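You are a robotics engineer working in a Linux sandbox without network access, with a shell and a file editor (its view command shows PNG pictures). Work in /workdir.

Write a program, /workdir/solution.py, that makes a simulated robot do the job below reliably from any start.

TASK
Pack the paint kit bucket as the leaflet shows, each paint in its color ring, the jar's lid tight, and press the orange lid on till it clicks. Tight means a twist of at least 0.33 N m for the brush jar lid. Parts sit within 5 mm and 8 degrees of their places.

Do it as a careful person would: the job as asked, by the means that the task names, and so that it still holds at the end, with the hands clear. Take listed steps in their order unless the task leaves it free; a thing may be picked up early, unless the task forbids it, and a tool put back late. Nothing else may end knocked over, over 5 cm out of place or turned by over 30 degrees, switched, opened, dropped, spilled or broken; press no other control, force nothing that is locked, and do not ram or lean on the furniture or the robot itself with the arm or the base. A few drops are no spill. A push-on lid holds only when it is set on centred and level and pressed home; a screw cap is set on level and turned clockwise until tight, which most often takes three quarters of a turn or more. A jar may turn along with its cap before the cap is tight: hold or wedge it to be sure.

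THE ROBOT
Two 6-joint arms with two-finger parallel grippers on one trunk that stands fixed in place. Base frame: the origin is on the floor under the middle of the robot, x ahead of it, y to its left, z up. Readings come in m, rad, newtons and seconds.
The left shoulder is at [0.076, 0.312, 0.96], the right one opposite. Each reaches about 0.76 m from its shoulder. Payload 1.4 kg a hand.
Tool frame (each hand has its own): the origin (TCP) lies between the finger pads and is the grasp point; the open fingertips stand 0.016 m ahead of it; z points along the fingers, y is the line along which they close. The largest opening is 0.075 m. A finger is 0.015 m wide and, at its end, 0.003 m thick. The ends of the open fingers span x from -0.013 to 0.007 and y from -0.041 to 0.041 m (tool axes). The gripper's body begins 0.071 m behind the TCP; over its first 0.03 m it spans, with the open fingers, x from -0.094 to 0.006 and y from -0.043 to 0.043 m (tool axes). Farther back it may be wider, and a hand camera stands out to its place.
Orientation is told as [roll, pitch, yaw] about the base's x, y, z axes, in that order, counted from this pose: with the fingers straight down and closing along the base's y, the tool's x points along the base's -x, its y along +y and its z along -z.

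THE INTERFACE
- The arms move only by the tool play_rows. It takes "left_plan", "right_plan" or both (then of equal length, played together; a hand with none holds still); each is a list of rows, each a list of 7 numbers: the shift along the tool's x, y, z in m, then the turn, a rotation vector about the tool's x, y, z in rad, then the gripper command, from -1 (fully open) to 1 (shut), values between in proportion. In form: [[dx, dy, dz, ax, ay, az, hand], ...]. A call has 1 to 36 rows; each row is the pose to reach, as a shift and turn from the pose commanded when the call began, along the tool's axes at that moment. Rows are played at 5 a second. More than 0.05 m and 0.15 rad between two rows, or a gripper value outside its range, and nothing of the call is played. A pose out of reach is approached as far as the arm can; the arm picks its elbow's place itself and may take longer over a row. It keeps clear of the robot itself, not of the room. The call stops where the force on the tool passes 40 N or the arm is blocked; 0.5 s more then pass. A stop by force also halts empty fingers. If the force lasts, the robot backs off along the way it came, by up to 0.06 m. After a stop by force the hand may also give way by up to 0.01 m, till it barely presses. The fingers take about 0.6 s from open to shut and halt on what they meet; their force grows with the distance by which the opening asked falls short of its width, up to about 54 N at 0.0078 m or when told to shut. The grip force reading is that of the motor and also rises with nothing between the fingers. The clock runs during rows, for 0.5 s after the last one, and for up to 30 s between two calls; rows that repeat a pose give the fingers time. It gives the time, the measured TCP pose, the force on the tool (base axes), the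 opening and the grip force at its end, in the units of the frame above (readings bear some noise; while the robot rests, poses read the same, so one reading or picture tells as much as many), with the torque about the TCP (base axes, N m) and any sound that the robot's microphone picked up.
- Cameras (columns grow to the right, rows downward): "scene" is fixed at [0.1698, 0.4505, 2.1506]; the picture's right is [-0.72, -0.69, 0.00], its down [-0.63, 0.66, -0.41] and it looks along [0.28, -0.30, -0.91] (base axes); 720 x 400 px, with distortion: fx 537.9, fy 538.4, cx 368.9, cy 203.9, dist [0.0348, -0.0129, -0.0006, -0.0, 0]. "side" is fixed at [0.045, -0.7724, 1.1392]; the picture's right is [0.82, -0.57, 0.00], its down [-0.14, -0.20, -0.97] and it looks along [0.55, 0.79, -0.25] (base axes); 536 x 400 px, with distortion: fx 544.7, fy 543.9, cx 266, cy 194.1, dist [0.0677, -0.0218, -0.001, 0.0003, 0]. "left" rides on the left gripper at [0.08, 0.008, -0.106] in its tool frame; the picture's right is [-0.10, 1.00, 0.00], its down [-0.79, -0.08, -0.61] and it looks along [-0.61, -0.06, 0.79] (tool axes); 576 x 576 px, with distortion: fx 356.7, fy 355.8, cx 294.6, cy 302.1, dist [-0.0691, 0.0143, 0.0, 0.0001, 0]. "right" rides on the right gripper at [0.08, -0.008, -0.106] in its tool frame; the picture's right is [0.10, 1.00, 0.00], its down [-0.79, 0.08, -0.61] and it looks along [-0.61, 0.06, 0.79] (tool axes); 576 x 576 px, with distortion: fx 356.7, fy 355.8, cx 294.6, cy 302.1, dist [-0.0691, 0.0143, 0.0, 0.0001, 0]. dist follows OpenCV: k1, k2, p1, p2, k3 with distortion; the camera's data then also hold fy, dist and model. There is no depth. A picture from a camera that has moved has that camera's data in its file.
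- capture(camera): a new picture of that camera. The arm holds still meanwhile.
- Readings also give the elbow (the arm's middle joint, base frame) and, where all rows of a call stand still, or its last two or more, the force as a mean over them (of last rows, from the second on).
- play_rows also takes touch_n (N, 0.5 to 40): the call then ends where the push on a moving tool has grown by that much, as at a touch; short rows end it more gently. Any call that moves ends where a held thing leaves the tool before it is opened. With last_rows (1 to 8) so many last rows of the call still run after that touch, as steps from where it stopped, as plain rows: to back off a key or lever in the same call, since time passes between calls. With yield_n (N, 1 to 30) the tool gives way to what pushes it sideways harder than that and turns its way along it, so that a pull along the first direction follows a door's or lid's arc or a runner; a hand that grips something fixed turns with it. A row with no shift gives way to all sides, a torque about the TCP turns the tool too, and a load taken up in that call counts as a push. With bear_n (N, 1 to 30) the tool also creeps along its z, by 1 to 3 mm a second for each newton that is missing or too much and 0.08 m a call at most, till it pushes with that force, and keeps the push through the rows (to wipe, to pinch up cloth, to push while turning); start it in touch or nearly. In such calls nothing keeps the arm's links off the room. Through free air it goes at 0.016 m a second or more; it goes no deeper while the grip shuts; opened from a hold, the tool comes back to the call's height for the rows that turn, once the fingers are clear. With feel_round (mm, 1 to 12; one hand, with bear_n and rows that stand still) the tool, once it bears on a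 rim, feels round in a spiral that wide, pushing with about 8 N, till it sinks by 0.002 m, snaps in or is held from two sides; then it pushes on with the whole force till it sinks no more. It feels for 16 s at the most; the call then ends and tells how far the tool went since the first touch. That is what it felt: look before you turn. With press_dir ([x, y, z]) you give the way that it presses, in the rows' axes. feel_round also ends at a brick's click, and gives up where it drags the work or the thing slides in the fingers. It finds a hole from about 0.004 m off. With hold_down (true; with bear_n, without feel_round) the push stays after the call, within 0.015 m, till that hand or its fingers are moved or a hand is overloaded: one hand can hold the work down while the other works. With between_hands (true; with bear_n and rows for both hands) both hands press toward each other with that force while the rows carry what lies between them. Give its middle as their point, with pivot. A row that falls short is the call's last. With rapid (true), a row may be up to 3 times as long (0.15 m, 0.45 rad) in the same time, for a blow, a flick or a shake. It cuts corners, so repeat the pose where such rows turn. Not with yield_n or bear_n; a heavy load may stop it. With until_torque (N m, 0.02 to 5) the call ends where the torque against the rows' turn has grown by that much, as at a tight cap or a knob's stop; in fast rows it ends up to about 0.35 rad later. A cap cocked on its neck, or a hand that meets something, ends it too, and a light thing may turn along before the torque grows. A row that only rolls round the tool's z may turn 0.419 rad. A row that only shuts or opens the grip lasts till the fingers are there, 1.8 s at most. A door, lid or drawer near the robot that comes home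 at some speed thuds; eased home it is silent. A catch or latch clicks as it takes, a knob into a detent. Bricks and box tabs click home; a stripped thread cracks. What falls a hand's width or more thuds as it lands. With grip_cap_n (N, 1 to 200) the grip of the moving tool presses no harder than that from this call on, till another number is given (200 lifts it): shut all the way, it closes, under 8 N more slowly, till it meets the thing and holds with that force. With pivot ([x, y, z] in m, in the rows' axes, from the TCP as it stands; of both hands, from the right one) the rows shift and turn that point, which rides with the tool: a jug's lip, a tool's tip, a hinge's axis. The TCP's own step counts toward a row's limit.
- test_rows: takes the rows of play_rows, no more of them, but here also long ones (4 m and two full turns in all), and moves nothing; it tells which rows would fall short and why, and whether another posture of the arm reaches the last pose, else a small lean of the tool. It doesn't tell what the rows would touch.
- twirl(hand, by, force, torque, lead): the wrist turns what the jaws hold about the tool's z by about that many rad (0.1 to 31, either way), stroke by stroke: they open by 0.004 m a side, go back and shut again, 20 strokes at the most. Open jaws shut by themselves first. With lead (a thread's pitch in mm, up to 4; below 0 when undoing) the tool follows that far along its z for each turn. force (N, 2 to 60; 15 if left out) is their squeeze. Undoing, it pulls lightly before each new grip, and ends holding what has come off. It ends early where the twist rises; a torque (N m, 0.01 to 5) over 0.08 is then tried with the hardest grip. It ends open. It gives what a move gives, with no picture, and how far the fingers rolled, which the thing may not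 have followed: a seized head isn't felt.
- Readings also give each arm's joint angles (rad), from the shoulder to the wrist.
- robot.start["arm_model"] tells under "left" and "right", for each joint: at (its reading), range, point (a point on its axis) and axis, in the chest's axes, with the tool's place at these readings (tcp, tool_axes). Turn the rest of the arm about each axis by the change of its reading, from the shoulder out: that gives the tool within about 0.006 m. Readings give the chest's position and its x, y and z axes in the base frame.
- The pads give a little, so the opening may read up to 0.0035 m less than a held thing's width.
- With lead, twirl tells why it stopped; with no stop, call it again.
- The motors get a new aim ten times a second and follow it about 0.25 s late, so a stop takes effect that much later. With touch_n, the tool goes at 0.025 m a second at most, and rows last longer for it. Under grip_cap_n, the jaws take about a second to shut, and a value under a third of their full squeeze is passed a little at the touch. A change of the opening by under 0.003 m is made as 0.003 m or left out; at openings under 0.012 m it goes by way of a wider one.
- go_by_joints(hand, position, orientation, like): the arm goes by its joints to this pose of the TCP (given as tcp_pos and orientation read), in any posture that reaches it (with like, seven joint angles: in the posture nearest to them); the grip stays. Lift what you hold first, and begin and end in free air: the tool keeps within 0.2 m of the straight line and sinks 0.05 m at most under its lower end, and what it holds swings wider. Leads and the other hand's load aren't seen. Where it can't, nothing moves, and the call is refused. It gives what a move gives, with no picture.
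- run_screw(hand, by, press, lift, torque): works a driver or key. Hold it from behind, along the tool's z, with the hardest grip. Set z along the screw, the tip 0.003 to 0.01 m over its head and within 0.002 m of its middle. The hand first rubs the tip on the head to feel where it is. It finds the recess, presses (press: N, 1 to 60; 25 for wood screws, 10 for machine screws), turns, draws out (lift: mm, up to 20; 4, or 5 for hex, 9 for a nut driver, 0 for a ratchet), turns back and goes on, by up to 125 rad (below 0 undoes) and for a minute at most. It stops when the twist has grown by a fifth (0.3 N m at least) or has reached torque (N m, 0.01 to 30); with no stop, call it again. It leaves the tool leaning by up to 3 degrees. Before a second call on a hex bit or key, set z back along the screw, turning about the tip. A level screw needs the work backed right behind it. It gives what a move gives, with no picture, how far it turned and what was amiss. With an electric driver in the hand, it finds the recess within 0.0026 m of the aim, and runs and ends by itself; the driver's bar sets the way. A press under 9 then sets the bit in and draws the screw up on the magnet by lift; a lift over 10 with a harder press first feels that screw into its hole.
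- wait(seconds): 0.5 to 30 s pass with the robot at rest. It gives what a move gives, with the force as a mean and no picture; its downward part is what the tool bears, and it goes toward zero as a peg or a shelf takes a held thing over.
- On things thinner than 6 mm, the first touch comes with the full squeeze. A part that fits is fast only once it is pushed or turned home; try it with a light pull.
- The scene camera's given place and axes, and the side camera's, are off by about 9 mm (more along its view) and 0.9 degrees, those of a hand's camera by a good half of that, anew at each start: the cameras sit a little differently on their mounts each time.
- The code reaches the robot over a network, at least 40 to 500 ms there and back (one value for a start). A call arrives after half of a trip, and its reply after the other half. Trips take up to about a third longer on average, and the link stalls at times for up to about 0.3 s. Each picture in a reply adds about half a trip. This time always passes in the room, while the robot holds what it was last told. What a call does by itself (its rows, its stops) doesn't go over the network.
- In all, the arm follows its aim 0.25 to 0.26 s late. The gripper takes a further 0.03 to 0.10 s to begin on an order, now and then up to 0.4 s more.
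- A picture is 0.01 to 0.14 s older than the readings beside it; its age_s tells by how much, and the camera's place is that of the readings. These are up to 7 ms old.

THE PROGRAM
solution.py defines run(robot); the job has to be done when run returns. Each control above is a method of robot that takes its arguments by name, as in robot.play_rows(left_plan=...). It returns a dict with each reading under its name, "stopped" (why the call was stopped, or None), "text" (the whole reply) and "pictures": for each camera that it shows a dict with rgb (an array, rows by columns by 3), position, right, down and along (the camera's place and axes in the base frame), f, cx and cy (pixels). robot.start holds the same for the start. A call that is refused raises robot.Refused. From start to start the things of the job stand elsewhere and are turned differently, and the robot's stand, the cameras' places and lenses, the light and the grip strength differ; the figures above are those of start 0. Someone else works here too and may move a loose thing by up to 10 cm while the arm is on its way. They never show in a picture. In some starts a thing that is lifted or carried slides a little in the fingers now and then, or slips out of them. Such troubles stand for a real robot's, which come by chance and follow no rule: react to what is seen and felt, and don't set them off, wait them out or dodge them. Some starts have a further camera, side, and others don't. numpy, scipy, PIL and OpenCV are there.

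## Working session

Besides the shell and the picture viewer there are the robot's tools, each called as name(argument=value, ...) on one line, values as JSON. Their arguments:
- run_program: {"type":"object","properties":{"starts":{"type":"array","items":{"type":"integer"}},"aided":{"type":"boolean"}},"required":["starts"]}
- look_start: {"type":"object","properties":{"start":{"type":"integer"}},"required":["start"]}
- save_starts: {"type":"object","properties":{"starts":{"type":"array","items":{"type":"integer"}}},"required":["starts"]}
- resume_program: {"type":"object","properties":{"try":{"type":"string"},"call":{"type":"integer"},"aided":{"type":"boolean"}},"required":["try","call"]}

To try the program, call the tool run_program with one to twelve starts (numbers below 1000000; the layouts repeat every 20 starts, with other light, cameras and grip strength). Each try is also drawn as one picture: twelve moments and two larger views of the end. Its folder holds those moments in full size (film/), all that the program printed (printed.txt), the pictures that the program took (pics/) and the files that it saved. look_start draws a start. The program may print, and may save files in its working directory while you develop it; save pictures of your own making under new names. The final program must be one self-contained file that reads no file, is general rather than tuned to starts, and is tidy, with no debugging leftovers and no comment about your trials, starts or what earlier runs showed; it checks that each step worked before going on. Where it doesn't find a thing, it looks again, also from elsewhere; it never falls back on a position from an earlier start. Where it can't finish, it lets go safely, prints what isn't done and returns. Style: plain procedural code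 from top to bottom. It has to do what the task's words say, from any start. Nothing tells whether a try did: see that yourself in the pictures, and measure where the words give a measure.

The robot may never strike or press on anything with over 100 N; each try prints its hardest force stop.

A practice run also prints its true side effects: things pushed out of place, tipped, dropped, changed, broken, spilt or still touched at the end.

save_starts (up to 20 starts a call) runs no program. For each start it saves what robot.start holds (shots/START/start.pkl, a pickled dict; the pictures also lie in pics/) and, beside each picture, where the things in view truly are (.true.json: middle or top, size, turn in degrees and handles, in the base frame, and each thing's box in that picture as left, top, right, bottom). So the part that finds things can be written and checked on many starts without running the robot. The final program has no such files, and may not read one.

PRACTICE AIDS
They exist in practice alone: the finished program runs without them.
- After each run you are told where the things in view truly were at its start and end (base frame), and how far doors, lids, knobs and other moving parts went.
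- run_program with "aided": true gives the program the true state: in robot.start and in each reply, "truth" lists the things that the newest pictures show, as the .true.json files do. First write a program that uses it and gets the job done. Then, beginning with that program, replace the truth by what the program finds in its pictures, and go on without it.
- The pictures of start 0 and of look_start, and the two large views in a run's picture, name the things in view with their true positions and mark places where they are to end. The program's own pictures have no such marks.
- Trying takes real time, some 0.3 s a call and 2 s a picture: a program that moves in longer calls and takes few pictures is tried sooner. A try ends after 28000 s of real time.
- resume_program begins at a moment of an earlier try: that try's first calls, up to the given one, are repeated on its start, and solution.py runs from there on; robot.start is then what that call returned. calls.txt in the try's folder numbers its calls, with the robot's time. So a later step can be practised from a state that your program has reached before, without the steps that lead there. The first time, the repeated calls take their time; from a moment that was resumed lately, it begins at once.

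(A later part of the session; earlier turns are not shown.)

```bash
cd /workdir; cat src/h_carry.py
```

```text
# ---------------------------------------------------------------- taking and setting down

POISED = 9 * MM
PECKS = np.array([(0, 0, 0), (0, 0, 0), (-2, 0, 0), (0, 2, 0), (2, 0, 0), (0, -2, 0),
                  (-2, 2, 0), (2, 2, 0), (2, -2, 0), (-2, -2, 0)]) * MM


def lifted(w, arm, T, heights, pace=0.5):
    """Takes the tool straight through the pose T raised by each height."""
    path = [q for q in column(w, arm, T, heights, arm.q) if q is not None]
    return bool(path) and travel(w, arm, path, pace)


def approach(w, name, plan):
    """Brings the open fingers round a thing, by a look from above it and one from close by. Returns whether they are there."""
    arm, thing = plan.arm, w.things[name]
    start = thing.T
    grasp = inv(start) @ plan.tool
    others = known(w, ["mat", *family(w, name)])
    space = min(clearance(arm, plan.tool, plan.opening, others), 8 * MM)
    make_way(w, arm)
    arm.grip = 1 - plan.opening / 0.0375
    if not go_over(w, arm, raised(plan.tool, 0.05)) or not still_there(w, arm, name):
        return False
    if clearance(arm, thing.T @ grasp, plan.opening, others) < space - 2 * MM:
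        return False
    home_in(w, arm, raised(thing.T @ grasp, 0.035), within=2.5 * MM)
    lifted(w, arm, thing.T @ grasp, [0.015, 0])
    for _ in range(3):
        if not shows(observe(w, arm), family(w, name), 0.3) or norm(thing.T[:3, 3] - start[:3, 3]) > 0.02:
            lifted(w, arm, arm.T, [0.025, 0.05])
            thing.doubted = True
            return False
        if norm(miss_of(arm, thing.T @ grasp, PAD)[:3]) < 2 * MM:
            break
        if norm(home_in(w, arm, thing.T @ grasp, PAD, 1.2 * MM)[:3]) < 1.5 * MM:
            break
    return True


def clasp(w, plan):
    """Shuts the fingers. Unless they stop at the planned width, they open again and withdraw."""
    ease(w, plan.arm)
    set_fingers(w, plan.arm, 0)
    if max(plan.width - 0.008, MM) < plan.arm.opening < plan.width + 0.003:
        plan.arm.width, plan.arm.shut = plan.width, plan.arm.opening
        return True
    set_fingers(w, plan.arm, plan.opening)
    lifted(w, plan.arm, plan.arm.T, [0.025, 0.05])
    return False


def take(w, name, plan):
    """Grips a thing. Returns whether the fingers hold it."""
    arm, thing = plan.arm, w.things[name]
    grasp = inv(thing.T) @ plan.tool
    if not approach(w, name, plan):
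        return False
    held = inv(arm.T) @ thing.T
    if not clasp(w, plan):
        loosen(w, thing.slot, 0.005 * ON_MAT)
        return False
    put(w, name, arm.name, arm.T @ clamped(held, grasp), IN_HAND)
    arm.holds = name
    return True


def clamped(held, grasp):
    """A thing's pose in the tool frame once the pads have centred it and squared it up."""
    pinched = apply(grasp, PAD)
    across = held[:3, :3] @ grasp[:3, 1]
    R = turn(np.cross(across, Y)) @ held[:3, :3]
    return frame(apply(held, pinched) * [1, 0, 1] - R @ pinched, R)


def dip_of(w, arm):
    """How the held thing moves, per unit of height, when the shoulder alone turns. That is the arm's steadiest motion."""
    tool, points, axes = chain(arm, arm.q)
    twist = np.r_[np.cross(axes[1], apply(tool, tip_point(w, arm)) - points[1]), axes[1]]
    return twist / twist[2]


def goal_of(w, arm, seat, height, back=0.0):
    """The tool's pose that brings the held thing to a height over its seat, or so far back from there along the dip."""
    return nudged(raised(seat_pose(w, seat), height), back * dip_of(w, arm)) @ inv(w.things[arm.holds].T) @ arm.T


def poised_at(w, arm, seat):
    return goal_of(w, arm, seat, seat.entry - MM, POISED)


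def short_of(w, arm, seat):
    return miss_of(arm, goal_of(w, arm, seat, 0), tip_point(w, arm))


def height_over(w, arm, seat):
    return -short_of(w, arm, seat)[2]


def all_clear(w, arm, seat):
    """Looks, and tells whether the thing is still held and all round its seat is as it was."""
    for onlooker in (arm, other_arm(w, arm)):
        if onlooker is arm or onlooker.watches:
            observe(w, onlooker)
    spot = seat_pose(w, seat)[:3, 3]
    return still_held(arm) and not any(t.doubted and norm(t.T[:3, 3] - spot) < 0.3 for t in known(w))


def line_up(w, arm, seat, within):
    """Poises the held thing over its seat, by sight. Returns how far off it is, or None if not all is clear."""
    for _ in range(4):
        if not all_clear(w, arm, seat):
            return None
        off = off_line(miss_of(arm, poised_at(w, arm, seat), tip_point(w, arm)), dip_of(w, arm))
        if off < within:
            break
        off = off_line(home_in(w, arm, poised_at(w, arm, seat), tip_point(w, arm), 0.8 * within, dip_of(w, arm)), dip_of(w, arm))
    return off


def sink_to(w, arm, seat, height, pace):
    """Lowers the held thing straight to a height over its seat. Returns how much is missing."""
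    for _ in range(2):
        left = height_over(w, arm, seat) - height
        if left > 2 * MM:
            lifted(w, arm, arm.T, -between(0, min(left + 2 * MM, 0.06), 1 + int(left / 0.02)), pace)
    return height_over(w, arm, seat) - height


def lower(w, arm, seat):
    """Lowers the held thing, feeling first whether it goes into its seat. Returns whether it did."""
    for _ in range(2):
        depth = height_over(w, arm, seat) - max(seat.entry - 8 * MM, -2 * MM)
        if depth > 4 * MM:
            travel(w, arm, [arm.q + SHOULDER * depth * norm(dip_of(w, arm)[3:])], 0.06)
    if seat.entry:
        inside = max(seat.entry - 0.014, seat.drop)
        if height_over(w, arm, seat) > seat.entry - 4 * MM or sink_to(w, arm, seat, inside, 0.06) > 5 * MM:
            return False
        look(w, arm.name)
        if height_over(w, arm, seat) > inside + 5 * MM or norm(short_of(w, arm, seat)[:2]) > 6 * MM:
            return False
    return sink_to(w, arm, seat, seat.drop, 0.3 if seat.entry else 0.15) < 0.012


def peck(w, arm, seat):
    """Tries the held thing on its seat, then round it, learning from each touch. Returns whether it went in."""
    within = 1.2 * MM if seat.entry else 3.5 * MM
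    for aside in PECKS:
        aim = seat_on(seat.parent, frame(aside * (0.7 if arm.holds == "cap" else 1)) @ seat.local, seat.entry)
        off = line_up(w, arm, aim, within)
        if off is None:
            break
        if off > 2 * within:
            continue
        if lower(w, arm, seat):
            return True
        ease(w, arm)
        if abs(height_over(w, arm, seat) - seat.entry) < 5 * MM:
            touches(w, arm.holds, seat.parent, seat.local[2, 3] + seat.entry)
        lifted(w, arm, arm.T, [seat.entry + POISED - height_over(w, arm, seat)])
    return False


def bring_in(w, arm, seat):
    """Takes the held thing into a seat without letting go. Returns the seat as it was used, or None if it failed."""
    thing = w.things[arm.holds]
    things = known(w, family(w, thing.name))
    merit, turned, drop = leaving(w, arm, thing.name, seat, things, (inv(thing.T) @ arm.T)[None], np.array([arm.width]))
    seat = seat_on(seat.parent, seat.local @ turned[0], seat.entry, drop[0], hidden=seat.hidden)
    shaft = apply(raised(seat_pose(w, seat), np.arange(0, 0.14, 0.02)), thing.skin[::4])
    near = [apply(t.T, t.skin)[:, 2].max() for t in things if room([t], shaft).min() < 0.02]
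    over = max(near, default=0) - seat_pose(w, seat)[2, 3] + 0.025
    descent = over - 0.008 - seat.entry - POISED
    make_way(w, arm)
    if merit[0] < -4 * MM or not go_over(w, arm, goal_of(w, arm, seat, over)):
        return None
    post = watch_pose(w, arm, seat) if seat.hidden else None
    if post is not None:
        other_arm(w, arm).watches = go_over(w, other_arm(w, arm), post)
    if not all_clear(w, arm, seat):
        return None
    home_in(w, arm, raised(poised_at(w, arm, seat), descent), tip_point(w, arm), 2.5 * MM)
    lifted(w, arm, poised_at(w, arm, seat), between(descent, 0, 1 + int(abs(descent) / 0.03)))
    if peck(w, arm, seat):
        return seat
    ease(w, arm)
    lifted(w, arm, arm.T, between(0, descent + 0.008, 3))
    return None


def let_go(w, arm, seat):
    """Opens the fingers a little and lifts them off. Returns whether what they held is seen to stay in the seat."""
    thing, arm.holds = w.things[arm.holds], None
    if seat.parent:
        put(w, thing.name, seat.parent, seat_pose(w, seat), IN_SEAT)
    else:
        put(w, thing.name, None, upright(thing.T), 2 * ON_MAT)
    ease(w, arm)
    set_fingers(w, arm, arm.width + (0.004 if seat.parent == "tray" else 0.007))
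    lifted(w, arm, arm.T, [0.02, 0.045])
    thing.doubted = missing(w, observe(w, arm), thing)
    return not thing.doubted


def set_down(w, arm, seat):
    """Puts the held thing in a seat and lets go. Returns whether it is seen to stand there."""
    seat = bring_in(w, arm, seat)
    return seat is not None and let_go(w, arm, seat)


def free_spots(w, name, things, hand):
    """Poses on the mat with room for a thing, the roomiest and handiest first."""
    mat, skin = w.things["mat"], w.things[name].skin
    grid = np.mgrid[mat.low[0]:mat.high[0]:0.006, mat.low[1]:mat.high[1]:0.012, 0:1].reshape(3, -1).T
    turns = spin(Z, np.array([0, -np.pi / 2, np.pi / 2] if name.startswith("brush") else [0.0]))
    T = (frame(apply(mat.T, grid) * [1, 1, 0])[:, None] @ turns).reshape(-1, 4, 4)
    far = norm(T[:, :2, 3] - w.arms[hand].points[0, :2])
    T, far = T[far < 0.56], far[far < 0.56]
    P = apply(T, skin[::1 + len(skin) // 40])
    space = room([t for t in things if t.name != "mat"], P).min(1)
    inner = apply(inv(mat.T), 0.7 * P + 0.3 * T[:, None, :3, 3])
    good = (space > 7 * MM) & vacant(w, name, T[:, :3, 3]) & (np.abs(inner[..., :2]) < mat.high[:2]).all((1, 2))
    spots = []
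    for spot in T[good][np.argsort((np.maximum(far, 0.4) - 8 * np.minimum(space, 0.025))[good])]:
        if all(norm(spot[:3, 3] - other[:3, 3]) > 0.05 or norm(spot[:3, 0] - other[:3, 0]) > 1 for other in spots):
            spots.append(spot)
    return spots


def stopover(w, name, seat, now, then):
    """A free spot that a thing can be brought to among the things now, and later be taken from to its seat."""
    holds = holds_now(w, name, now)
    best, best_merit = None, 0
    for hand in HANDS:
        for spot in free_spots(w, name, now + then, hand)[:6]:
            first = plan_carry(w, name, holds, seat_on(None, spot), now)
            onward = plan_carry(w, name, holds_on(w, name, spot, then), seat, then) if first or best_merit < 1 else None
            merit = onward and (first.merit + onward.merit if first else 0.1 * onward.merit)
            if merit and merit > best_merit:
                best, best_merit = seat_on(None, spot), merit
    if best is None:
        raise RuntimeError(f"no way was found to bring the {name} to its place")
    return best


def seated(w, name, seat):
    """Whether a thing is known to sit in a seat."""
    thing = w.things[name]
    off = gap(alike(name, seat_pose(w, seat)), thing.T) * [1, 1, 1, 1, 1, name in TURNS] * (0.5 if name in HOLES else 1)
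    return thing.parent == seat.parent and not thing.doubted and norm(off[0, :3]) < 4.5 * MM and norm(off[:, 3:]).min() < 6.5 * DEG


def carry(w, name, choose_seat):
    """Brings a thing to the seat that choose_seat gives, by way of a free spot where no hand can do it in one go."""
    for _ in range(10):
        settle_doubts(w)
        things, goal = known(w, family(w, name)), choose_seat(w, name)
        if seated(w, name, goal):
            return
        holds = holds_now(w, name, things)
        seat, plan = goal, plan_carry(w, name, holds, goal, things)
        if not plan:
            seat = stopover(w, name, goal, things, things)
            plan = plan_carry(w, name, holds, seat, things)
        if not plan:
            break
        if (plan.arm.holds or take(w, name, plan)) and set_down(w, plan.arm, seat) and seat is goal and not seat.parent:
            return
    raise RuntimeError(f"the {name} could not be brought to its place")
```

```bash
cd /workdir; cat src/i_lids.py src/j_job.py src/z_dev.py
```

```text
# ---------------------------------------------------------------- the jar's lid

TIGHT = 0.6
STROKE = 24 * DEG
MEETING = frame((0.44, -0.01, 0.235)) @ spin(Z, 45 * DEG) @ spin(-Y, 35 * DEG)


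def swing(w, arm, T, axis, start, end, push=0.0, pace=0.6):
    """Takes the tool through the pose T, turned about the z axis of a frame from one angle to another."""
    poses = axis @ spin(Z, between(start, end, 1 + int(abs(end - start) / 0.15))) @ inv(axis) @ T
    return travel(w, arm, [arm.q, *reach(w, arm, poses, arm.q)[0]], pace, push=push)


def stroke_start(w, arm):
    """The tool's pose on the jar's lid from which it has room for one stroke between the bucket's walls."""
    top, bearing = apply(w.things["cap"].T, [0, 0, 0.0135]), yaw_of(w.things["bucket"].T) + 60 * DEG
    starts, ends = (pointing(top, b, np.arange(-11, -2) * DEG) @ frame(-PAD) for b in (bearing, bearing - STROKE))
    return starts[np.minimum(reach(w, arm, ends)[1], 0.18).argmax()]


def screw_on(w):
    """Starts the lid on its thread in short strokes, pressing so that the jar stays. Returns whether the fingers hold it."""
    arm, cap = w.arms["right"], w.things["cap"]
    plan = Record(arm=arm, tool=stroke_start(w, arm), width=0.045, opening=0.051)
    if not approach(w, "cap", plan) or not clasp(w, plan):
        return False
    for _ in range(3):
        tool, axis = stroke_start(w, arm), frame(cap.T[:3, 3])
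        swing(w, arm, tool, axis, 0, -STROKE, push=13)
        ease(w, arm)
        set_fingers(w, arm, plan.opening)
        swing(w, arm, tool, axis, -STROKE, -4 * DEG)
        loosen(w, w.things["bucket"].slot, 1.5 * MM * ON_MAT)
        look(w, arm.name)
        home_in(w, arm, stroke_start(w, arm), PAD, 1.5 * MM)
        if not clasp(w, plan):
            return False
    return True


def twist_of(w, arm, axis):
    """The torque with which the hand turns clockwise about the z axis of a frame, as the motors tell it."""
    return np.array(w.reply[arm.name + "_torque"]) @ axis[:3, 2]


def hand_over(w, giver, taker):
    giver.holds, taker.holds = None, giver.holds
    put(w, taker.holds, taker.name, w.things[taker.holds].T, IN_HAND)


def regrip(w, right, left, start):
    """Lets go of the lid while the left hand holds the jar, and grips it again at the start of a stroke."""
    jar, grasp = w.things["jar"], inv(start.jar) @ start.tool
    ease(w, right)
    set_fingers(w, right, 0.06)
    turned = yaw_of(inv(start.jar) @ jar.T)
    put(w, "jar", "right", jar.T @ spin(Z, -turned), IN_HAND)
    hand_over(w, right, left)
    swing(w, right, jar.T @ grasp, jar.T, turned, 0)
    for _ in range(3):
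        look(w, "right")
        home_in(w, right, jar.T @ grasp, PAD, 2.5 * MM)
        set_fingers(w, right, 0)
        if still_held(right):
            hand_over(w, left, right)
            return
        set_fingers(w, right, 0.06)
    raise RuntimeError("the jar's lid could not be gripped again")


def twist_tight(w, right, left):
    """Turns the lid, stroke by stroke, while the left hand holds the jar. Returns whether the torque was reached."""
    jar = w.things["jar"]
    start = Record(jar=jar.T, tool=right.T)
    swing(w, right, right.T, jar.T, 0, -5 * DEG, pace=0.3)
    free = twist_of(w, right, jar.T)
    set_fingers(w, left, 0)
    left.width, left.shut = 0.042, 0.04
    for _ in range(7):
        torque, angle = 0, 0
        while angle < 80 and still_held(left) and still_held(right):
            step = 8 if torque < 0.2 else 3
            swing(w, right, right.T, jar.T, 0, -step * DEG, pace=0.3)
            torque, angle = twist_of(w, right, jar.T) - free, angle + step
            if torque > TIGHT:
                print(f"the jar's lid is tight: {torque:.2f} N m")
                return True
        if not still_held(left):
            break
        regrip(w, right, left, start)
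    return False


def tighten(w):
    """Lifts the jar by its lid to the other hand, which holds it for the twisting. Returns whether the lid is tight."""
    right, left, jar = w.arms["right"], w.arms["left"], w.things["jar"]
    put(w, "cap", "jar", jar.T @ frame(0.0645 * Z), 0.3 * ON_MAT)
    put(w, "jar", "right", jar.T, IN_HAND)
    right.holds, grasp = "jar", inv(jar.T) @ right.T
    if not lifted(w, right, right.T, between(0, 0.15, 6)):
        return False
    turned = spin(Z, 15 * DEG + yaw_of(grasp @ DOWN))
    if not travel(w, right, reach(w, right, MEETING @ inv(turned) @ grasp, right.q)[0], 0.6):
        return False
    hold = turned @ pointing([0, 0, 0.024], -110 * DEG, 100 * DEG) @ frame(-PAD)
    left.grip = -1.0
    tight = False
    if go_over(w, left, jar.T @ hold @ frame(-0.08 * Z)) and shows(look(w, "left"), ["jar"]):
        hold = jar.T @ hold
        home_in(w, left, hold @ frame(-0.06 * Z), within=2 * MM)
        travel(w, left, reach(w, left, hold @ frame(np.outer([-0.03, 0], Z)), left.q)[0], 0.5)
        tight = twist_tight(w, right, left)
        ease(w, right)
        set_fingers(w, left, 0.075)
        travel(w, left, reach(w, left, hold @ frame(np.outer([-0.03, -0.09], Z)), left.q)[0], 0.7)
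        loosen(w, jar.slot, IN_HAND * MM)
    else:
        put(w, "cap", "right", w.things["cap"].T, IN_HAND)
        put(w, "jar", "caddy", seat_pose(w, SEATS["jar"]), IN_HAND)
        right.holds = "cap"
    park(w, left)
    return tight


def close_jar(w):
    for _ in range(4):
        carry(w, "cap", seat_for)
        tight = screw_on(w) and tighten(w)
        carry(w, "jar", seat_for)
        if tight:
            return
    raise RuntimeError("the jar's lid is not tight")


# ---------------------------------------------------------------- the bucket's lid

def draw_near(w):
    """Hooks two open fingers behind the lid's handle and draws it over the mat toward the robot."""
    lid = w.things["lid"]
    arm = w.arms["left" if lid.T[1, 3] > 0 else "right"]
    leans = np.arange(25, 65, 3) * DEG
    hooks = np.array([pointing([0.014 + 0.02 * np.tan(a), 0, 0.022], 0, a) @ frame([-7 * MM, 0, -14 * MM]) for a in leans])
    fine = np.min([reach(w, arm, raised(lid.T @ hooks, dz))[1] for dz in (0, 0.05)], 0) > 0.08
    hook = hooks[fine.argmax()]
    make_way(w, arm)
    arm.grip = 1 - 0.06 / 0.0375
    if not go_over(w, arm, raised(lid.T @ hook, 0.05)) or not still_there(w, arm, "lid"):
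        return
    home_in(w, arm, raised(lid.T @ hook, 0.035), within=2 * MM)
    lifted(w, arm, lid.T @ hook, [0.015, 0])
    home_in(w, arm, lid.T @ hook, within=1.5 * MM)
    goal = frame([0.485, np.sign(lid.T[1, 3]) * 0.28, 0])
    way = nudged(lid.T, between(np.zeros(6), gap(lid.T, goal @ frame(-0.008 * X)), 10))
    travel(w, arm, reach(w, arm, way @ hook, arm.q)[0], 0.3)
    lifted(w, arm, frame(0.006 * X) @ arm.T, [0, 0.025, 0.05])
    put(w, "lid", None, goal, 8 * ON_MAT * [1, 1, 1, 1, 1, 0.4])
    observe(w, arm)


def press_home(w, arm):
    """Sets the held lid on the bucket and presses harder and harder. Returns whether it clicked."""
    clicks = w.clicks
    if bring_in(w, arm, SEATS["lid"]):
        for push in (8, 14, 20, 25, 30, 35):
            if w.clicks == clicks:
                travel(w, arm, [arm.q], push=push)
        ease(w, arm)
    return w.clicks > clicks


def close_bucket(w):
    for _ in range(7):
        settle_doubts(w)
        things = known(w, ["lid"])
        plan = plan_carry(w, "lid", holds_now(w, "lid", things), SEATS["lid"], things)
        if plan and (plan.arm.holds or take(w, "lid", plan)) and press_home(w, plan.arm):
            let_go(w, plan.arm, SEATS["lid"])
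            return
        if not plan and w.things["lid"].parent is None:
            draw_near(w)
    raise RuntimeError("the bucket's lid did not click")
# ---------------------------------------------------------------- the job

def seat_mm(parent, position, entry, drop=0, **more):
    return seat_on(parent, frame(np.multiply(position, MM)), entry * MM, drop * MM, **more)


SEATS = {"caddy": seat_mm("bucket", (0, 0, 4), 94, 8),
         "jar": seat_mm("caddy", (*HOLES["jar"][:2], 4), 24, 12),
         "cap": seat_mm("jar", (0, 0, 66), 10, hands=["right"], hidden=True),
         **{name: seat_mm("caddy", (*HOLES[name][:2], 4), 24, 12) for name in ("varnish", *PAINTS)},
         "tray": seat_mm("bucket", (0, 0, 98.5), 37, hidden=True),
         "brush 1": seat_mm("tray", (46, 0, 3), 9), "brush 2": seat_mm("tray", (-46, 0, 3), 9),
         "dauber 1": seat_mm("tray", (0, 66, 3), 9), "dauber 2": seat_mm("tray", (0, -66, 3), 9),
         "lid": seat_mm("bucket", (0, 0, 124), 11.5, hidden=True)}
WORK_PLACE = frame((0.455, -0.03, 0))


def end_pose(name):
    return end_pose(SEATS[name].parent) @ SEATS[name].local if name in SEATS else WORK_PLACE


def staged(w, name):
    """The other things as they will stand when this one's turn comes."""
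    before = ["bucket", *list(SEATS)[:list(SEATS).index(name)]]
    return [posed(w, other, end_pose(other)) for other in before] + known(w, [*before, name])


def end_seat(name):
    return seat_on(None, end_pose(name), SEATS[name].entry, SEATS[name].drop, SEATS[name].hands)


def waiting_spot(w, name):
    return stopover(w, name, end_seat(name), known(w, [name]), staged(w, name))


def clear_for_bucket(w, name):
    """Sets a small thing aside if it is in the bucket's way, or could not be packed from where it is."""
    thing, then = w.things[name], staged(w, name)
    in_the_way = room(then[:1], apply(thing.T, thing.skin)).min() < 0.015
    if in_the_way or not plan_carry(w, name, holds_now(w, name, then), end_seat(name), then):
        carry(w, name, waiting_spot)


def seat_for(w, name):
    return SEATS.get(name, seat_on(None, WORK_PLACE))


def pack(w, name):
    if name == "lid":
        close_bucket(w)
    elif name == "cap":
        close_jar(w)
    else:
        carry(w, name, seat_for)


def small_things(w):
    return sorted((name for name in SEATS if name not in LARGE), key=lambda n: (n in HOLES, -w.things[n].high[1]))


def withdraw(w):
    """Puts down what the hands still hold, on a free spot or else where they are, and takes them out of the way."""
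    check_grips(w)
    for arm in w.arms.values():
        for spot in free_spots(w, arm.holds, known(w, family(w, arm.holds)), arm.name)[:3] if arm.holds else ():
            if arm.holds:
                set_down(w, arm, seat_on(None, spot))
        while arm.holds:
            height = arm.T[2, 3]
            lifted(w, arm, arm.T, [-0.012], 0.15)
            if arm.T[2, 3] > height - 5 * MM:
                let_go(w, arm, seat_on(None, np.eye(4)))
        park(w, arm)


def pack_surely(w, name):
    """Packs a thing. If that fails, it empties the hands, looks at the bucket and the thing afresh, and tries once more."""
    try:
        pack(w, name)
    except RuntimeError as trouble:
        print(f"trying again, as {trouble}")
        withdraw(w)
        w.things["bucket"].doubted = w.things[name].doubted = True
        settle_doubts(w)
        if norm(gap(w.things["bucket"].T, WORK_PLACE) * [1, 1, 1, 0.1, 0.1, 0.1]) > 0.02:
            pack(w, "bucket")
        pack(w, name)


def run(robot):
    w, todo = new_world(robot), ["bucket", *SEATS]
    try:
        survey(w)
        for name in small_things(w):
            clear_for_bucket(w, name)
        while todo:
            pack_surely(w, todo[0])
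            todo.pop(0)
        print("the kit is packed and its lid has clicked")
    except (RuntimeError, ValueError, robot.Refused) as trouble:
        print(f"stopped, as {trouble}; not done: {', '.join(todo)}")
    withdraw(w)
import pickle, time, os, sys, traceback, copy
np.set_printoptions(precision=1, suppress=True, linewidth=200)
import ctypes
    for f in ("scipy_openblas_set_num_threads64_", "scipy_openblas_set_num_threads", "openblas_set_num_threads"):
        getattr(ctypes.CDLL(l), f, lambda n: 0)(1)
cv2.setNumThreads(1)
RESUME = None; STOP = 99; LIMIT = 4200; VERB = 1; AFTER = None
D = Record(calls=0, pics=0, truth=None, t0=time.time(), clock=0)
TRUE = {"caddy": "paint caddy", "varnish": "varnish bottle", "jar": "brush jar", "tray": "brush tray", "cap": "brush jar lid", "lid": "paint kit lid", "brush": "short foam brush", "dauber": "sponge dauber"}
class Spy:
    def __init__(s, r): s.r = r; s.start = r.start; s.Refused = r.Refused
    def __getattr__(s, k):
        def f(**a):
            if time.time() - D.t0 > LIMIT and not getattr(D, "over", 0): D.over = 1; raise TimeoutError("dev limit")
            D.calls += 1; r = getattr(s.r, k)(**a); D.clock = r.get("time_s", D.clock); D.last = r
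            if r.get("truth") and k == "capture": D.truth = r["truth"]
            extra = [l for l in r["text"].split("\n") if any(x in l.lower() for x in ("sound", "heard", "reach", "stopped", "short"))]
            if r["stopped"] or extra or VERB > 2: say("  !", k, {x: y for x, y in a.items() if "plan" not in x and x != "press_dir"}, (" | ".join(extra) or str(r["stopped"]))[:170])
            return r
        return f
def say(*a, loud=False):
    os.makedirs("dbg", exist_ok=True); print(f"[{D.calls}]", *a, file=open("dbg/log.txt", "a"))
    if loud: print(f"[{D.calls} {D.clock:.0f}s]", *a, flush=True)
def snapshot(w):
    return dict(x=w.x, P=w.P, level=w.level, arms=w.arms, cameras=w.cameras, calls=D.calls, pics=D.pics, extra={k: v for k, v in vars(w).items() if k not in ("robot", "x", "P", "level", "arms", "cameras", "things", "reply")},
                things={n: {k: v for k, v in vars(t).items() if k not in ("shape", "skin", "G", "low", "high")} for n, t in w.things.items()})
def restore(s, robot=None):
    w = Record(robot=robot, x=s["x"].copy(), P=s["P"].copy(), level=s["level"], arms=copy.deepcopy(s["arms"]), cameras=s["cameras"], things={}, reply=None, **{"clicks": 0, **s["extra"]})
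    for n, shape in kit_shapes().items():
        skin = skin_of(shape); w.things[n] = Record(shape=shape, skin=skin, low=skin.min(0), high=skin.max(0), **{"doubted": False, **s["things"][n]})
    for a in w.arms.values(): a.watches = getattr(a, "watches", False)
    refresh(w, w.x); D.calls, D.pics = s["calls"], s["pics"]
    return w
def overlay(w, pic, k=1.0):
    T = known(w); E = visible_edges(pic, pic.C, T, T); uv = project(pic, pic.C, E.P)
    im = cv2.resize(np.clip(pic.image * (0.7 + 0.3 * pic.clear[..., None]) * 1.2, 0, 255).astype("u1"), None, fx=k, fy=k, interpolation=cv2.INTER_CUBIC)
    if len(uv):
        off, sure = find_edges(pic, uv, E.n, E.step, 2)
        for u, o, s in zip(uv, off, sure): cv2.circle(im, tuple(int(round(v)) for v in (u + .5) * k - .5), 1, (0, 255, 0) if s > .3 and abs(o) < 1.2 else (255, 0, 255), -1)
    return im
def true_of(w, name):
    if not D.truth or name in ("mat", "bucket"): return None
    t = w.things[name]; c = apply(inv(node_of(w, "base", w.x)[0]) @ t.T, (t.low + t.high) / 2)
    L = [e for e in (D.truth["things"] if isinstance(D.truth, dict) else D.truth) if e["name"] == TRUE.get(name.split()[0], "travel paint")]
    if not L: return None
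    e = min(L, key=lambda e: norm(e["centre"] - c)); return (c - e["centre"]) * 1e3, e
_take_picture, _look, _put, _travel, _home_in = take_picture, look, put, travel, home_in
def take_picture(w, camera):
    p = w.robot.capture(camera=camera)["pictures"][camera]; D.pics += 1
    os.makedirs("dbg", exist_ok=True); s = snapshot(w); s["P"] = s["P"].astype("f4"); s["truth"] = D.truth; s["camera"] = camera
    s["picture"] = {**p, "rgb": cv2.imencode(".png", p["rgb"])[1]}
    pickle.dump(s, open(f"dbg/p{D.pics:03d}.pkl", "wb"))
    return prepare(w, camera, p)
def look(w, camera):
    pic = _look(w, camera); S = pic.support; arm = w.arms.get(camera)
    cv2.imwrite(f"dbg/p{D.pics:03d}.jpg", overlay(w, pic)[..., ::-1], [1, 85])
    o = f"  look {D.pics} {camera[0]} all {np.average([v[0] for v in S.values()], weights=[v[1] for v in S.values()]) if S else 0:.2f}"
    o += " low:" + ",".join(f"{n}{v[0]:.1f}/{v[1]}" for n, v in S.items() if v[0] < 0.4 and v[1] > 15 and n != "mat")
    n = getattr(D, "focus", None)
    if n:
        o += f" | {n} {S.get(n, (0, 0))[0]:.2f}/{S.get(n, (0, 0))[1]}"; a = true_of(w, n); par = getattr(D, "parent", None); b = true_of(w, par) if par and w.things[n].parent else None
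        if a: o += f" err {a[0] - b[0]} rel" if b else f" err {a[0]}"; o += f" tilt {tilt_of(w.things[n].T) / DEG:.1f}/{a[1]['tilt']}"
    if VERB: say(o)
    return pic
def home_in(w, arm, T, *a, **k):
    m0 = miss_of(arm, T, a[0] if a else np.zeros(3)); c = D.calls; m = _home_in(w, arm, T, *a, **k)
    if VERB > 1: say("  home", m0 * 1e3, "->", m * 1e3, D.calls - c)
    return m
_play = play
def play(w, arm, aims, **o):
    a0, q0, T0 = arm.aim.copy(), arm.q.copy(), arm.T; r = _play(w, arm, aims, **o); os.makedirs("dbg", exist_ok=True)
    pickle.dump(dict(call=D.calls, hand=arm.name, a0=a0, q0=q0, T0=T0, aims=np.array(aims), q=arm.q, aim=arm.aim, side=arm.side, T=arm.T, holds=arm.holds, o=o,
                     reply={k: v for k, v in w.reply.items() if k not in ("pictures", "truth")}), open("dbg/trace.pkl", "ab"))
    return r
_set_fingers = set_fingers
def set_fingers(w, arm, opening):
    _set_fingers(w, arm, opening)
    if opening == 0: say(f"  shut {arm.opening * 1e3:.1f}")
def wrap_fn(name, before=None, show=lambda r: r):
    f = globals()[name]
    def g(w, *a, **k):
        if before: before(w, *a, **k)
        r = f(w, *a, **k); say(name, "->", show(r)); return r
    globals()[name] = g
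_lower = lower
def lower(w, arm, seat):
    m0 = miss_of(arm, poised_at(w, arm, seat), tip_point(w, arm)); m0 = (m0 - m0[2] * dip_of(w, arm) * [1, 1, 0, 1, 1, 1])[:3]; f0 = w.reply[arm.name + "_ft_force"][2]; r = _lower(w, arm, seat)
    say("  lower", r, "from", -m0 * 1e3, "to", -short_of(w, arm, seat)[:3] * 1e3, f"q2 {arm.q[2]:.2f} drop {seat.drop * 1e3:.0f} Fz {f0}->{w.reply[arm.name + '_ft_force'][2]}"); return r
def _b_take(w, name, plan):
    D.focus = name; g = plan.tool
    say(f"take {name} at {w.things[name].T[:3, 3] * 1e3} {plan.arm.name} merit {plan.merit:.1f} lean {np.arccos(min(1, -g[2, 2])) / DEG:.0f} bearing {yaw_of(plan.tool @ DOWN) / DEG:.0f}")
def _b_set(w, arm, seat, *a):
    D.parent = seat.parent; say(f"set {arm.holds} w {arm.opening * 1e3:.1f} on {seat.parent} {seat_pose(w, seat)[:3, 3] * 1e3}")
wrap_fn("take", _b_take); wrap_fn("set_down", _b_set); wrap_fn("hunt", lambda w, n: say("hunt", n)); wrap_fn("locate")
for _n in ("screw_on", "regrip", "twist_tight", "tighten", "draw_near"): wrap_fn(_n)
wrap_fn("press_home")
_twist_of = twist_of
def twist_of(w, arm, axis):
    r = _twist_of(w, arm, axis); say(f"  twist {r:.2f} left {_twist_of(w, w.arms['left'], axis):.2f} F", np.array(w.reply["right_ft_force"]), np.array(w.reply["left_ft_force"]), f"yaw {yaw_of(inv(MEETING) @ arm.T @ DOWN) / DEG:.0f}"); return r
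_check_grips = check_grips
def check_grips(w):
    for a in w.arms.values():
        if a.holds and not still_held(a): say(f"NOTE LOST {a.holds} at {w.things[a.holds].T[:3, 3] * 1e3}")
    _check_grips(w)
def steps(w):
    return [(clear_for_bucket, name) for name in small_things(w)] + [(pack_surely, name) for name in ("bucket", *SEATS)]
def run(robot):
    spy = Spy(robot)
    if RESUME:
        w = restore(pickle.load(open(f"/workdir/runs/{RESUME[0]}/dbg/s{RESUME[1]}.pkl", "rb")), spy); first = RESUME[-1]
    else:
        w = new_world(spy); survey(w); first = 0
        say("survey", " ".join(f"{t.name}{t.T[:2, 3] * 1e3}" for t in known(w)), f"cpu {time.time() - D.t0:.0f}")
    os.makedirs("dbg", exist_ok=True)
    try:
        for i, (action, name) in enumerate(steps(w)):
            if i < first: continue
            pickle.dump(snapshot(w), open(f"dbg/s{i}.pkl", "wb")); D.focus = None
            if i >= STOP: say("STOP", i); break
            say(f"== STEP {i} {action.__name__[:4]} {name} real {time.time() - D.t0:.0f}"); action(w, name)
        if AFTER: AFTER(w)
    except Exception:
        say(traceback.format_exc()[-700:]); print(traceback.format_exc()[-120:]); pickle.dump(snapshot(w), open("dbg/send.pkl", "wb"))
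    if STOP == 99 and not getattr(D, "over", 0): withdraw(w)
    say("END real", round(time.time() - D.t0), loud=True)
```

```bash
cd /workdir; cat sm lg pe r; cat off.py; cat tr.py m.py z.py; ./sm 46 24 | tail -30
```

```text
#!/bin/bash
# sm run [start]: compact summary of a log
for d in /workdir/runs/$(printf %03d $1)_start${2:-*}; do echo "#### $d"; python3 - $d/dbg/log.txt <<'P'
import sys,re
o=''
for l in open(sys.argv[1]):
    m=re.match(r'\[(\d+)\] +(.*)',l)
    if not m: continue
    c,t=m.groups()
    if t.startswith('== STEP'):
        p=t.split()
        if o.endswith('] '): o=o[:o.rfind('\n')]
        o+=f"\n{p[2]} {' '.join(p[4:-2])} [{c}] "
    elif t.startswith('take') and ' at ' in t: p=t.split(); o+=f"{p[-7][0].upper()}{p[-3]}/{p[-1]} "
    elif t=='take -> False': o+=f'TAKE-FAIL[{c}] '
    elif t=='set_down -> False': o+=f'SET-FAIL[{c}] '
    elif t.startswith('lower'): o+='x' if 'False' in t else 'v '
    elif t.startswith('set ') and 'None' in t: o+='->('+' '.join(x.split('.')[0] for x in re.findall(r'-?[\d.]+',t[t.index('['):])[:2])+') '
    elif t.startswith('hunt') and '->' not in t: o+=t+' '
    elif t.startswith('feel'): o+='f'
    elif t.startswith(('screw_on','regrip','lift_jar','tighten','draw_near')): o+=t.replace(' -> ',':').replace(':True','').replace(':None','')+' '
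    elif t.startswith('!'): o+='{'+t[2:90]+'} ' if 'feel_round' not in t else ''
    elif t.startswith(('END','NOTE')): o+=t+' '
    elif t.startswith(('Trace','~')) : o+='ERR '
print(o); L=open(sys.argv[1]).read().split('\n'); print(*[l for l in L if 'Error' in l][-1:])
P
done
#!/bin/bash
# lg run [start] -> log
cat /workdir/runs/$(printf %03d $1)_start$2*/dbg/log.txt | sed 's/ low: |/ |/; s/ low:$//; s/  */ /g; s/\[ /[/g'
#!/bin/bash
# pe run start step: each peck with the last look before it
./lg $1 $2 | awk "/STEP $3 /,/STEP $(($3+1)) /" | grep -B1 "lower" | grep -v "^--" | sed 's/.*look \([0-9]*\) .*| [a-z]* /\1 /; s/drop [0-9]*//; s/ rel tilt/ t/; s/lower//' | paste - - | cut -c1-150
#!/bin/bash
cd /workdir; python - < "$1" "${@:2}"
import sys,glob,subprocess,os
parts=[open(f).read() for f in sorted(glob.glob('/workdir/src/[a-y]_*.py'))]+[open('/workdir/src/z_dev.py').read()]
open('/workdir/devlib.py','w').write('\n\n'.join(parts)); sys.path.insert(0,'/workdir')
from devlib import *
import devlib
def rundir(run,s=''): return sorted(glob.glob(f'/workdir/runs/{run:03d}_start{s}*'))[0]
def load(run,key,s=''):
    return restore(pickle.load(open(f'{rundir(run,s)}/dbg/s{key}.pkl','rb')))
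def loadpic(run,n,s=''):
    S=pickle.load(open(f'{rundir(run,s)}/dbg/p{n:03d}.pkl','rb')); S['P']=S['P'].astype(float); w=restore(S); D.truth=S['truth']
    p=dict(S['picture']); p['rgb']=cv2.imdecode(p['rgb'],1); return w,prepare(w,S['camera'],p)
def save(ims,cols=3):
    h=max(i.shape[0] for i in ims); w=max(i.shape[1] for i in ims); ims=[np.pad(i,((0,h-i.shape[0]),(0,w-i.shape[1]),(0,0))) for i in ims]
    cols=min(cols,len(ims)); ims+=[ims[0]*0]*(-len(ims)%cols)
    cv2.imwrite('/workdir/tmp/a.png',np.vstack([np.hstack(ims[i:i+cols]) for i in range(0,len(ims),cols)])[...,::-1])
import sys,glob,pickle,numpy as np
np.set_printoptions(suppress=True,linewidth=220)
def trace(run,s=''):
    f=open(sorted(glob.glob(f'/workdir/runs/{int(run):03d}_start{s}*'))[0]+'/dbg/trace.pkl','rb'); L=[]
    while True:
        try: L.append(pickle.load(f))
        except EOFError: return L
if __name__=='__main__':
    I=lambda v:' '.join(f'{x:4.0f}' for x in v)
    for t in trace(sys.argv[1],sys.argv[4] if len(sys.argv)>4 else ''):
        if int(sys.argv[2])<=t['call']<=int(sys.argv[3]):
            h=t['hand']; print(t['call'],h[0],f"{len(t['aims']):2d}",'dq',I((t['q']-t['q0'])*1e3),'|lag',I((t['aims'][-1]-t['q'])*1e3),'|dT',I((t['T'][:3,3]-t['T0'][:3,3])*1e3),'|F',I(t['reply'][h+'_ft_force']),'|q',' '.join(f'{x:.2f}' for x in t['q']))
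import sys,glob,cv2,numpy as np
# usage: m.py run n1 n2 ... [crop=x0,y0,x1,y1] [k=scale] [raw]
run=glob.glob(f'/workdir/runs/{int(sys.argv[1]):03d}_*'+''.join(a[2:] for a in sys.argv if a.startswith('s=')))[0]; crop=None;k=None;ims=[];cols=3
for a in sys.argv[2:]:
    if a.startswith('crop='): crop=[int(v) for v in a[5:].split(',')]
    if a.startswith('k='): k=float(a[2:])
    if a.startswith('c='): cols=int(a[2:])
for a in sys.argv[2:]:
    if a.isdigit():
        if 'raw' in sys.argv:
            import pickle; sys.path.insert(0,'/workdir'); im=cv2.imdecode(pickle.load(open(f'{run}/dbg/p{int(a):03d}.pkl','rb'))['picture']['rgb'],1)[...,::-1].copy()
        else: im=cv2.imread(f'{run}/dbg/p{int(a):03d}.jpg')
        if crop: im=im[crop[1]:crop[3],crop[0]:crop[2]]
        elif im.shape[0]==576: im=im[:500]
        im=cv2.resize(im,None,fx=k or .8,fy=k or .8,interpolation=cv2.INTER_AREA if (k or .8)<1 else cv2.INTER_CUBIC); cv2.putText(im,a,(4,16),0,.5,(0,255,255),1); ims.append(im)
h=max(i.shape[0] for i in ims); w=max(i.shape[1] for i in ims); ims=[np.pad(i,((0,h-i.shape[0]),(0,w-i.shape[1]),(0,0))) for i in ims]
cols=min(cols,len(ims)); ims+=[ims[0]*0]*(-len(ims)%cols)
cv2.imwrite('/workdir/tmp/a.png',np.vstack([np.hstack(ims[i:i+cols]) for i in range(0,len(ims),cols)]))
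# z.py run start n1 n2.. [crop=] [k=] [g=gain] [pre] [raw]: refit and draw at high zoom
from off import *
import sys
a=sys.argv; run,st=int(a[1]),a[2]; crop=(0,0,576,420); k=1.2; g=1.0; cols=2
for s in a:
    if s.startswith('crop='): crop=[int(v) for v in s[5:].split(',')]
    if s.startswith('k='): k=float(s[2:])
    if s.startswith('g='): g=float(s[2:])
    if s.startswith('c='): cols=int(s[2:])
ims=[]
for n in [int(s) for s in a[3:] if s.isdigit()]:
    w,pic=loadpic(run,n,st)
    if 'pre' not in a: S=fit(w,pic); print(n,{x:f'{v[0]:.2f}/{v[1]}' for x,v in S.items()}.__repr__().replace("'",'').replace('np.str_',''))
    T=known(w); E=visible_edges(pic,pic.C,T,T); uv=project(pic,pic.C,E.P); off,sure=find_edges(pic,uv,E.n,E.step,2)
    im=cv2.resize((255*np.clip(pic.image/255,0,1)**(1/g)).astype('u1'),None,fx=k,fy=k,interpolation=cv2.INTER_CUBIC)
    if 'raw' not in a:
        for u,o,s in zip(uv,off,sure): cv2.circle(im,tuple(int(round(v)) for v in (u+.5)*k-.5),1,(0,255,0) if s>.3 and abs(o)<1.2 else (255,0,255),-1)
    im=im[int(crop[1]*k):int(crop[3]*k),int(crop[0]*k):int(crop[2]*k)].copy(); cv2.putText(im,str(n),(4,16),0,.5,(255,255,0),1); ims.append(im)
save(ims,cols)
#### /workdir/runs/046_start24

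0 brush 1 [10] R8/90 ->(453 -427) v 
1 brush 2 [29] R21/91 ->(412 -248) v 
2 cap [61] R30/76 ->(584 -417) v 
3 dauber 1 [87] R0/-74 ->(412 -381) v 
4 dauber 2 [109] R22/1 ->(599 -178) v 
13 bucket [133] R30/-1 ->(455 -30) v 
14 caddy [158] R30/90 v 
15 jar [189] L37/-12 v 
16 cap [224] R0/-120 v screw_on regrip regrip tighten xxv 
17 varnish [390] L37/-13 v 
18 yellow [420] L22/-7 v 
19 orange [448] L22/-1 v 
20 red [479] L0/0 v 
21 purple [502] L30/2 v 
22 blue [526] L22/-2 v 
23 green [552] L22/-3 v 
24 tray [582] R37/-0 v 
25 brush 1 [616] R22/0 v 
26 brush 2 [646] R8/90 v 
27 dauber 1 [672] R22/0 xv 
28 dauber 2 [707] R22/0 v 
29 lid [734] draw_near L30/-89 hunt bucket ->(462 293) v hunt lid hunt bucket END real 2187 
RuntimeError: the bucket was not found
```

```bash
cd /workdir; awk '/STEP 29/,/END/' runs/046_start24/dbg/log.txt | cut -c1-220 | head -80; tail -30 runs/046_start24/printed.txt; ls runs/046_start24
```

```text
[734] == STEP 29 pack lid real 1961
[737]   look 182 l all 0.90 low:
[743]   look 183 l all 0.81 low:
[743] draw_near -> None
[743] take lid at [484.4 283.6  -0.4] left merit 5.3 lean 30 bearing -89
[747]   look 184 l all 0.90 low: | lid 0.90/124 err [ 8.1  5.6 -5.4] tilt 0.1/0
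[750]   look 185 l all 0.83 low: | lid 0.84/117 err [ 8.   5.3 -5.5] tilt 0.1/0
[753]   shut 13.3
[753] take -> True
[758]   look 186 l all 0.57 low:bucket0.2/73 | lid 0.68/109 err [ -25.9 -208.3   -3.3] rel tilt 13.6/14
[759]   look 187 r all 0.41 low:bucket0.0/106 | lid 0.57/204 err [ -24.3 -204.1   -2.8] rel tilt 13.8/14
[759] press_home -> False
[759] hunt bucket
[765]   look 188 r all 0.05 low:brush 10.0/82,brush 20.0/90,bucket0.0/247,dauber 10.0/63,dauber 20.0/65,tray0.0/287 | lid 0.00/0 err [ -25.2 -203.3   -0.2] rel tilt 42.4/43
[765] locate -> []
[767]   look 189 r all 0.86 low: | lid 0.00/0 err [ -26.1 -202.9    0.2] rel tilt 42.3/42
[767] locate -> []
[769]   look 190 r all 0.06 low:brush 10.0/75,brush 20.0/93,bucket0.1/265,dauber 10.0/63,dauber 20.0/65,tray0.0/268 | lid 0.00/0 err [ -25.8 -203.5   -0.7] rel tilt 42.2/42
[769] locate -> []
[771]   look 191 s all 0.22 low:brush 10.0/56,brush 20.0/56,bucket0.1/148,dauber 10.0/43,dauber 20.0/43,tray0.1/193 | lid 0.83/80 err [ -26.4 -203.1   -0.3] rel tilt 42.4/42
[771] locate -> []
[771] set lid w 12.9 on None [462.9 293.2   0. ]
[774]   look 192 l all 0.86 low: | lid 0.88/123 err [ 7.4  3.2 -6. ] tilt 0.3/0
[778]   look 193 l all 0.86 low: | lid 0.89/128 err [ 7.   2.3 -6. ] tilt 1.4/1
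[779]   lower True from [ 1.6 -0.1 -1.2] to [ 1.9 -0.5 -0.3] q2 1.50 drop 0 Fz -0.8->1.2
[783]   look 194 l all 0.87 low: | lid 0.91/127 err [ 7.5  3.2 -4.9] tilt 0.0/0
[783] set_down -> True
[784] hunt lid
[787]   look 195 l all 0.48 low:brush 10.0/22,bucket0.0/71,dauber 10.0/39,tray0.0/43 | lid 0.77/225 err [ 7.9  5.1 -5. ] tilt 0.0/0
[788]   look 196 l all 0.49 low:brush 10.0/22,bucket0.0/71,dauber 10.0/40,tray0.0/43 | lid 0.80/225 err [ 7.9  5.1 -5. ] tilt 0.0/0
[788] hunt -> None
[788] hunt bucket
[791]   look 197 r all 0.13 low:brush 10.0/86,brush 20.0/91,bucket0.0/253,dauber 10.0/63,dauber 20.0/64,tray0.1/292 | lid 0.79/108 err [ 8.2  5.3 -5. ] tilt 0.0/0
[791] locate -> []
[793]   look 198 r all 0.87 low: | lid 0.00/0 err [ 8.1  5.2 -5. ] tilt 0.0/0
[793] locate -> []
[795]   look 199 r all 0.09 low:brush 10.0/74,brush 20.0/94,bucket0.1/263,dauber 10.0/63,dauber 20.0/64,tray0.0/269 | lid 0.78/47 err [ 8.1  5.2 -5. ] tilt 0.0/0
[795] locate -> []
[798]   look 200 l all 0.79 low: | lid 0.80/152 err [ 7.8  5.5 -5.1] tilt 0.0/0
[798] locate -> []
[800]   look 201 l all 0.14 low:brush 10.0/49,brush 20.0/84,bucket0.2/203,dauber 10.0/66,dauber 20.0/60,tray0.0/230 | lid 0.76/75 err [ 7.8  5.6 -5.1] tilt 0.0/0
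[800] locate -> []
[802]   look 202 s all 0.26 low:brush 10.0/56,brush 20.0/56,bucket0.1/148,dauber 10.0/43,dauber 20.0/43,tray0.1/193 | lid 0.95/99 err [ 8.   5.8 -5.1] tilt 0.0/0
[802] locate -> []
[802] curred:

Traceback (most recent call last):
  File "solution.py", line 2064, in run
    say(f"== STEP {i} {action.__name__[:4]} {name} real {time.time() - D.t0:.0f}"); action(w, name)
                                                                                    ~~~~~~^^^^^^^^^
  File "solution.py", line 1923, in pack_surely
    settle_doubts(w)
    ~~~~~~~~~~~~~^^^
  File "solution.py", line 1382, in settle_doubts
    hunt(w, thing.name)
    ~~~~^^^^^^^^^^^^^^^
  File "solution.py", line 2027, in g
    r = f(w, *a, **k); say(name, "->", show(r)); return r
  File "solution.py", line 1354, in hunt
    raise RuntimeError(f"the {name} was not found")
RuntimeError: the bucket was not found

[802] END real 2187
the jar's lid is tight: 0.63 N m
trying again, as the bucket was not found
tion.py", line 1354, in hunt
    raise RuntimeError(f"the {name} was not found")
RuntimeError: the bucket was not found

[802 1810s] END real 2187
calls.txt
dbg
film
film.png
pics
printed.txt
solution.py
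```

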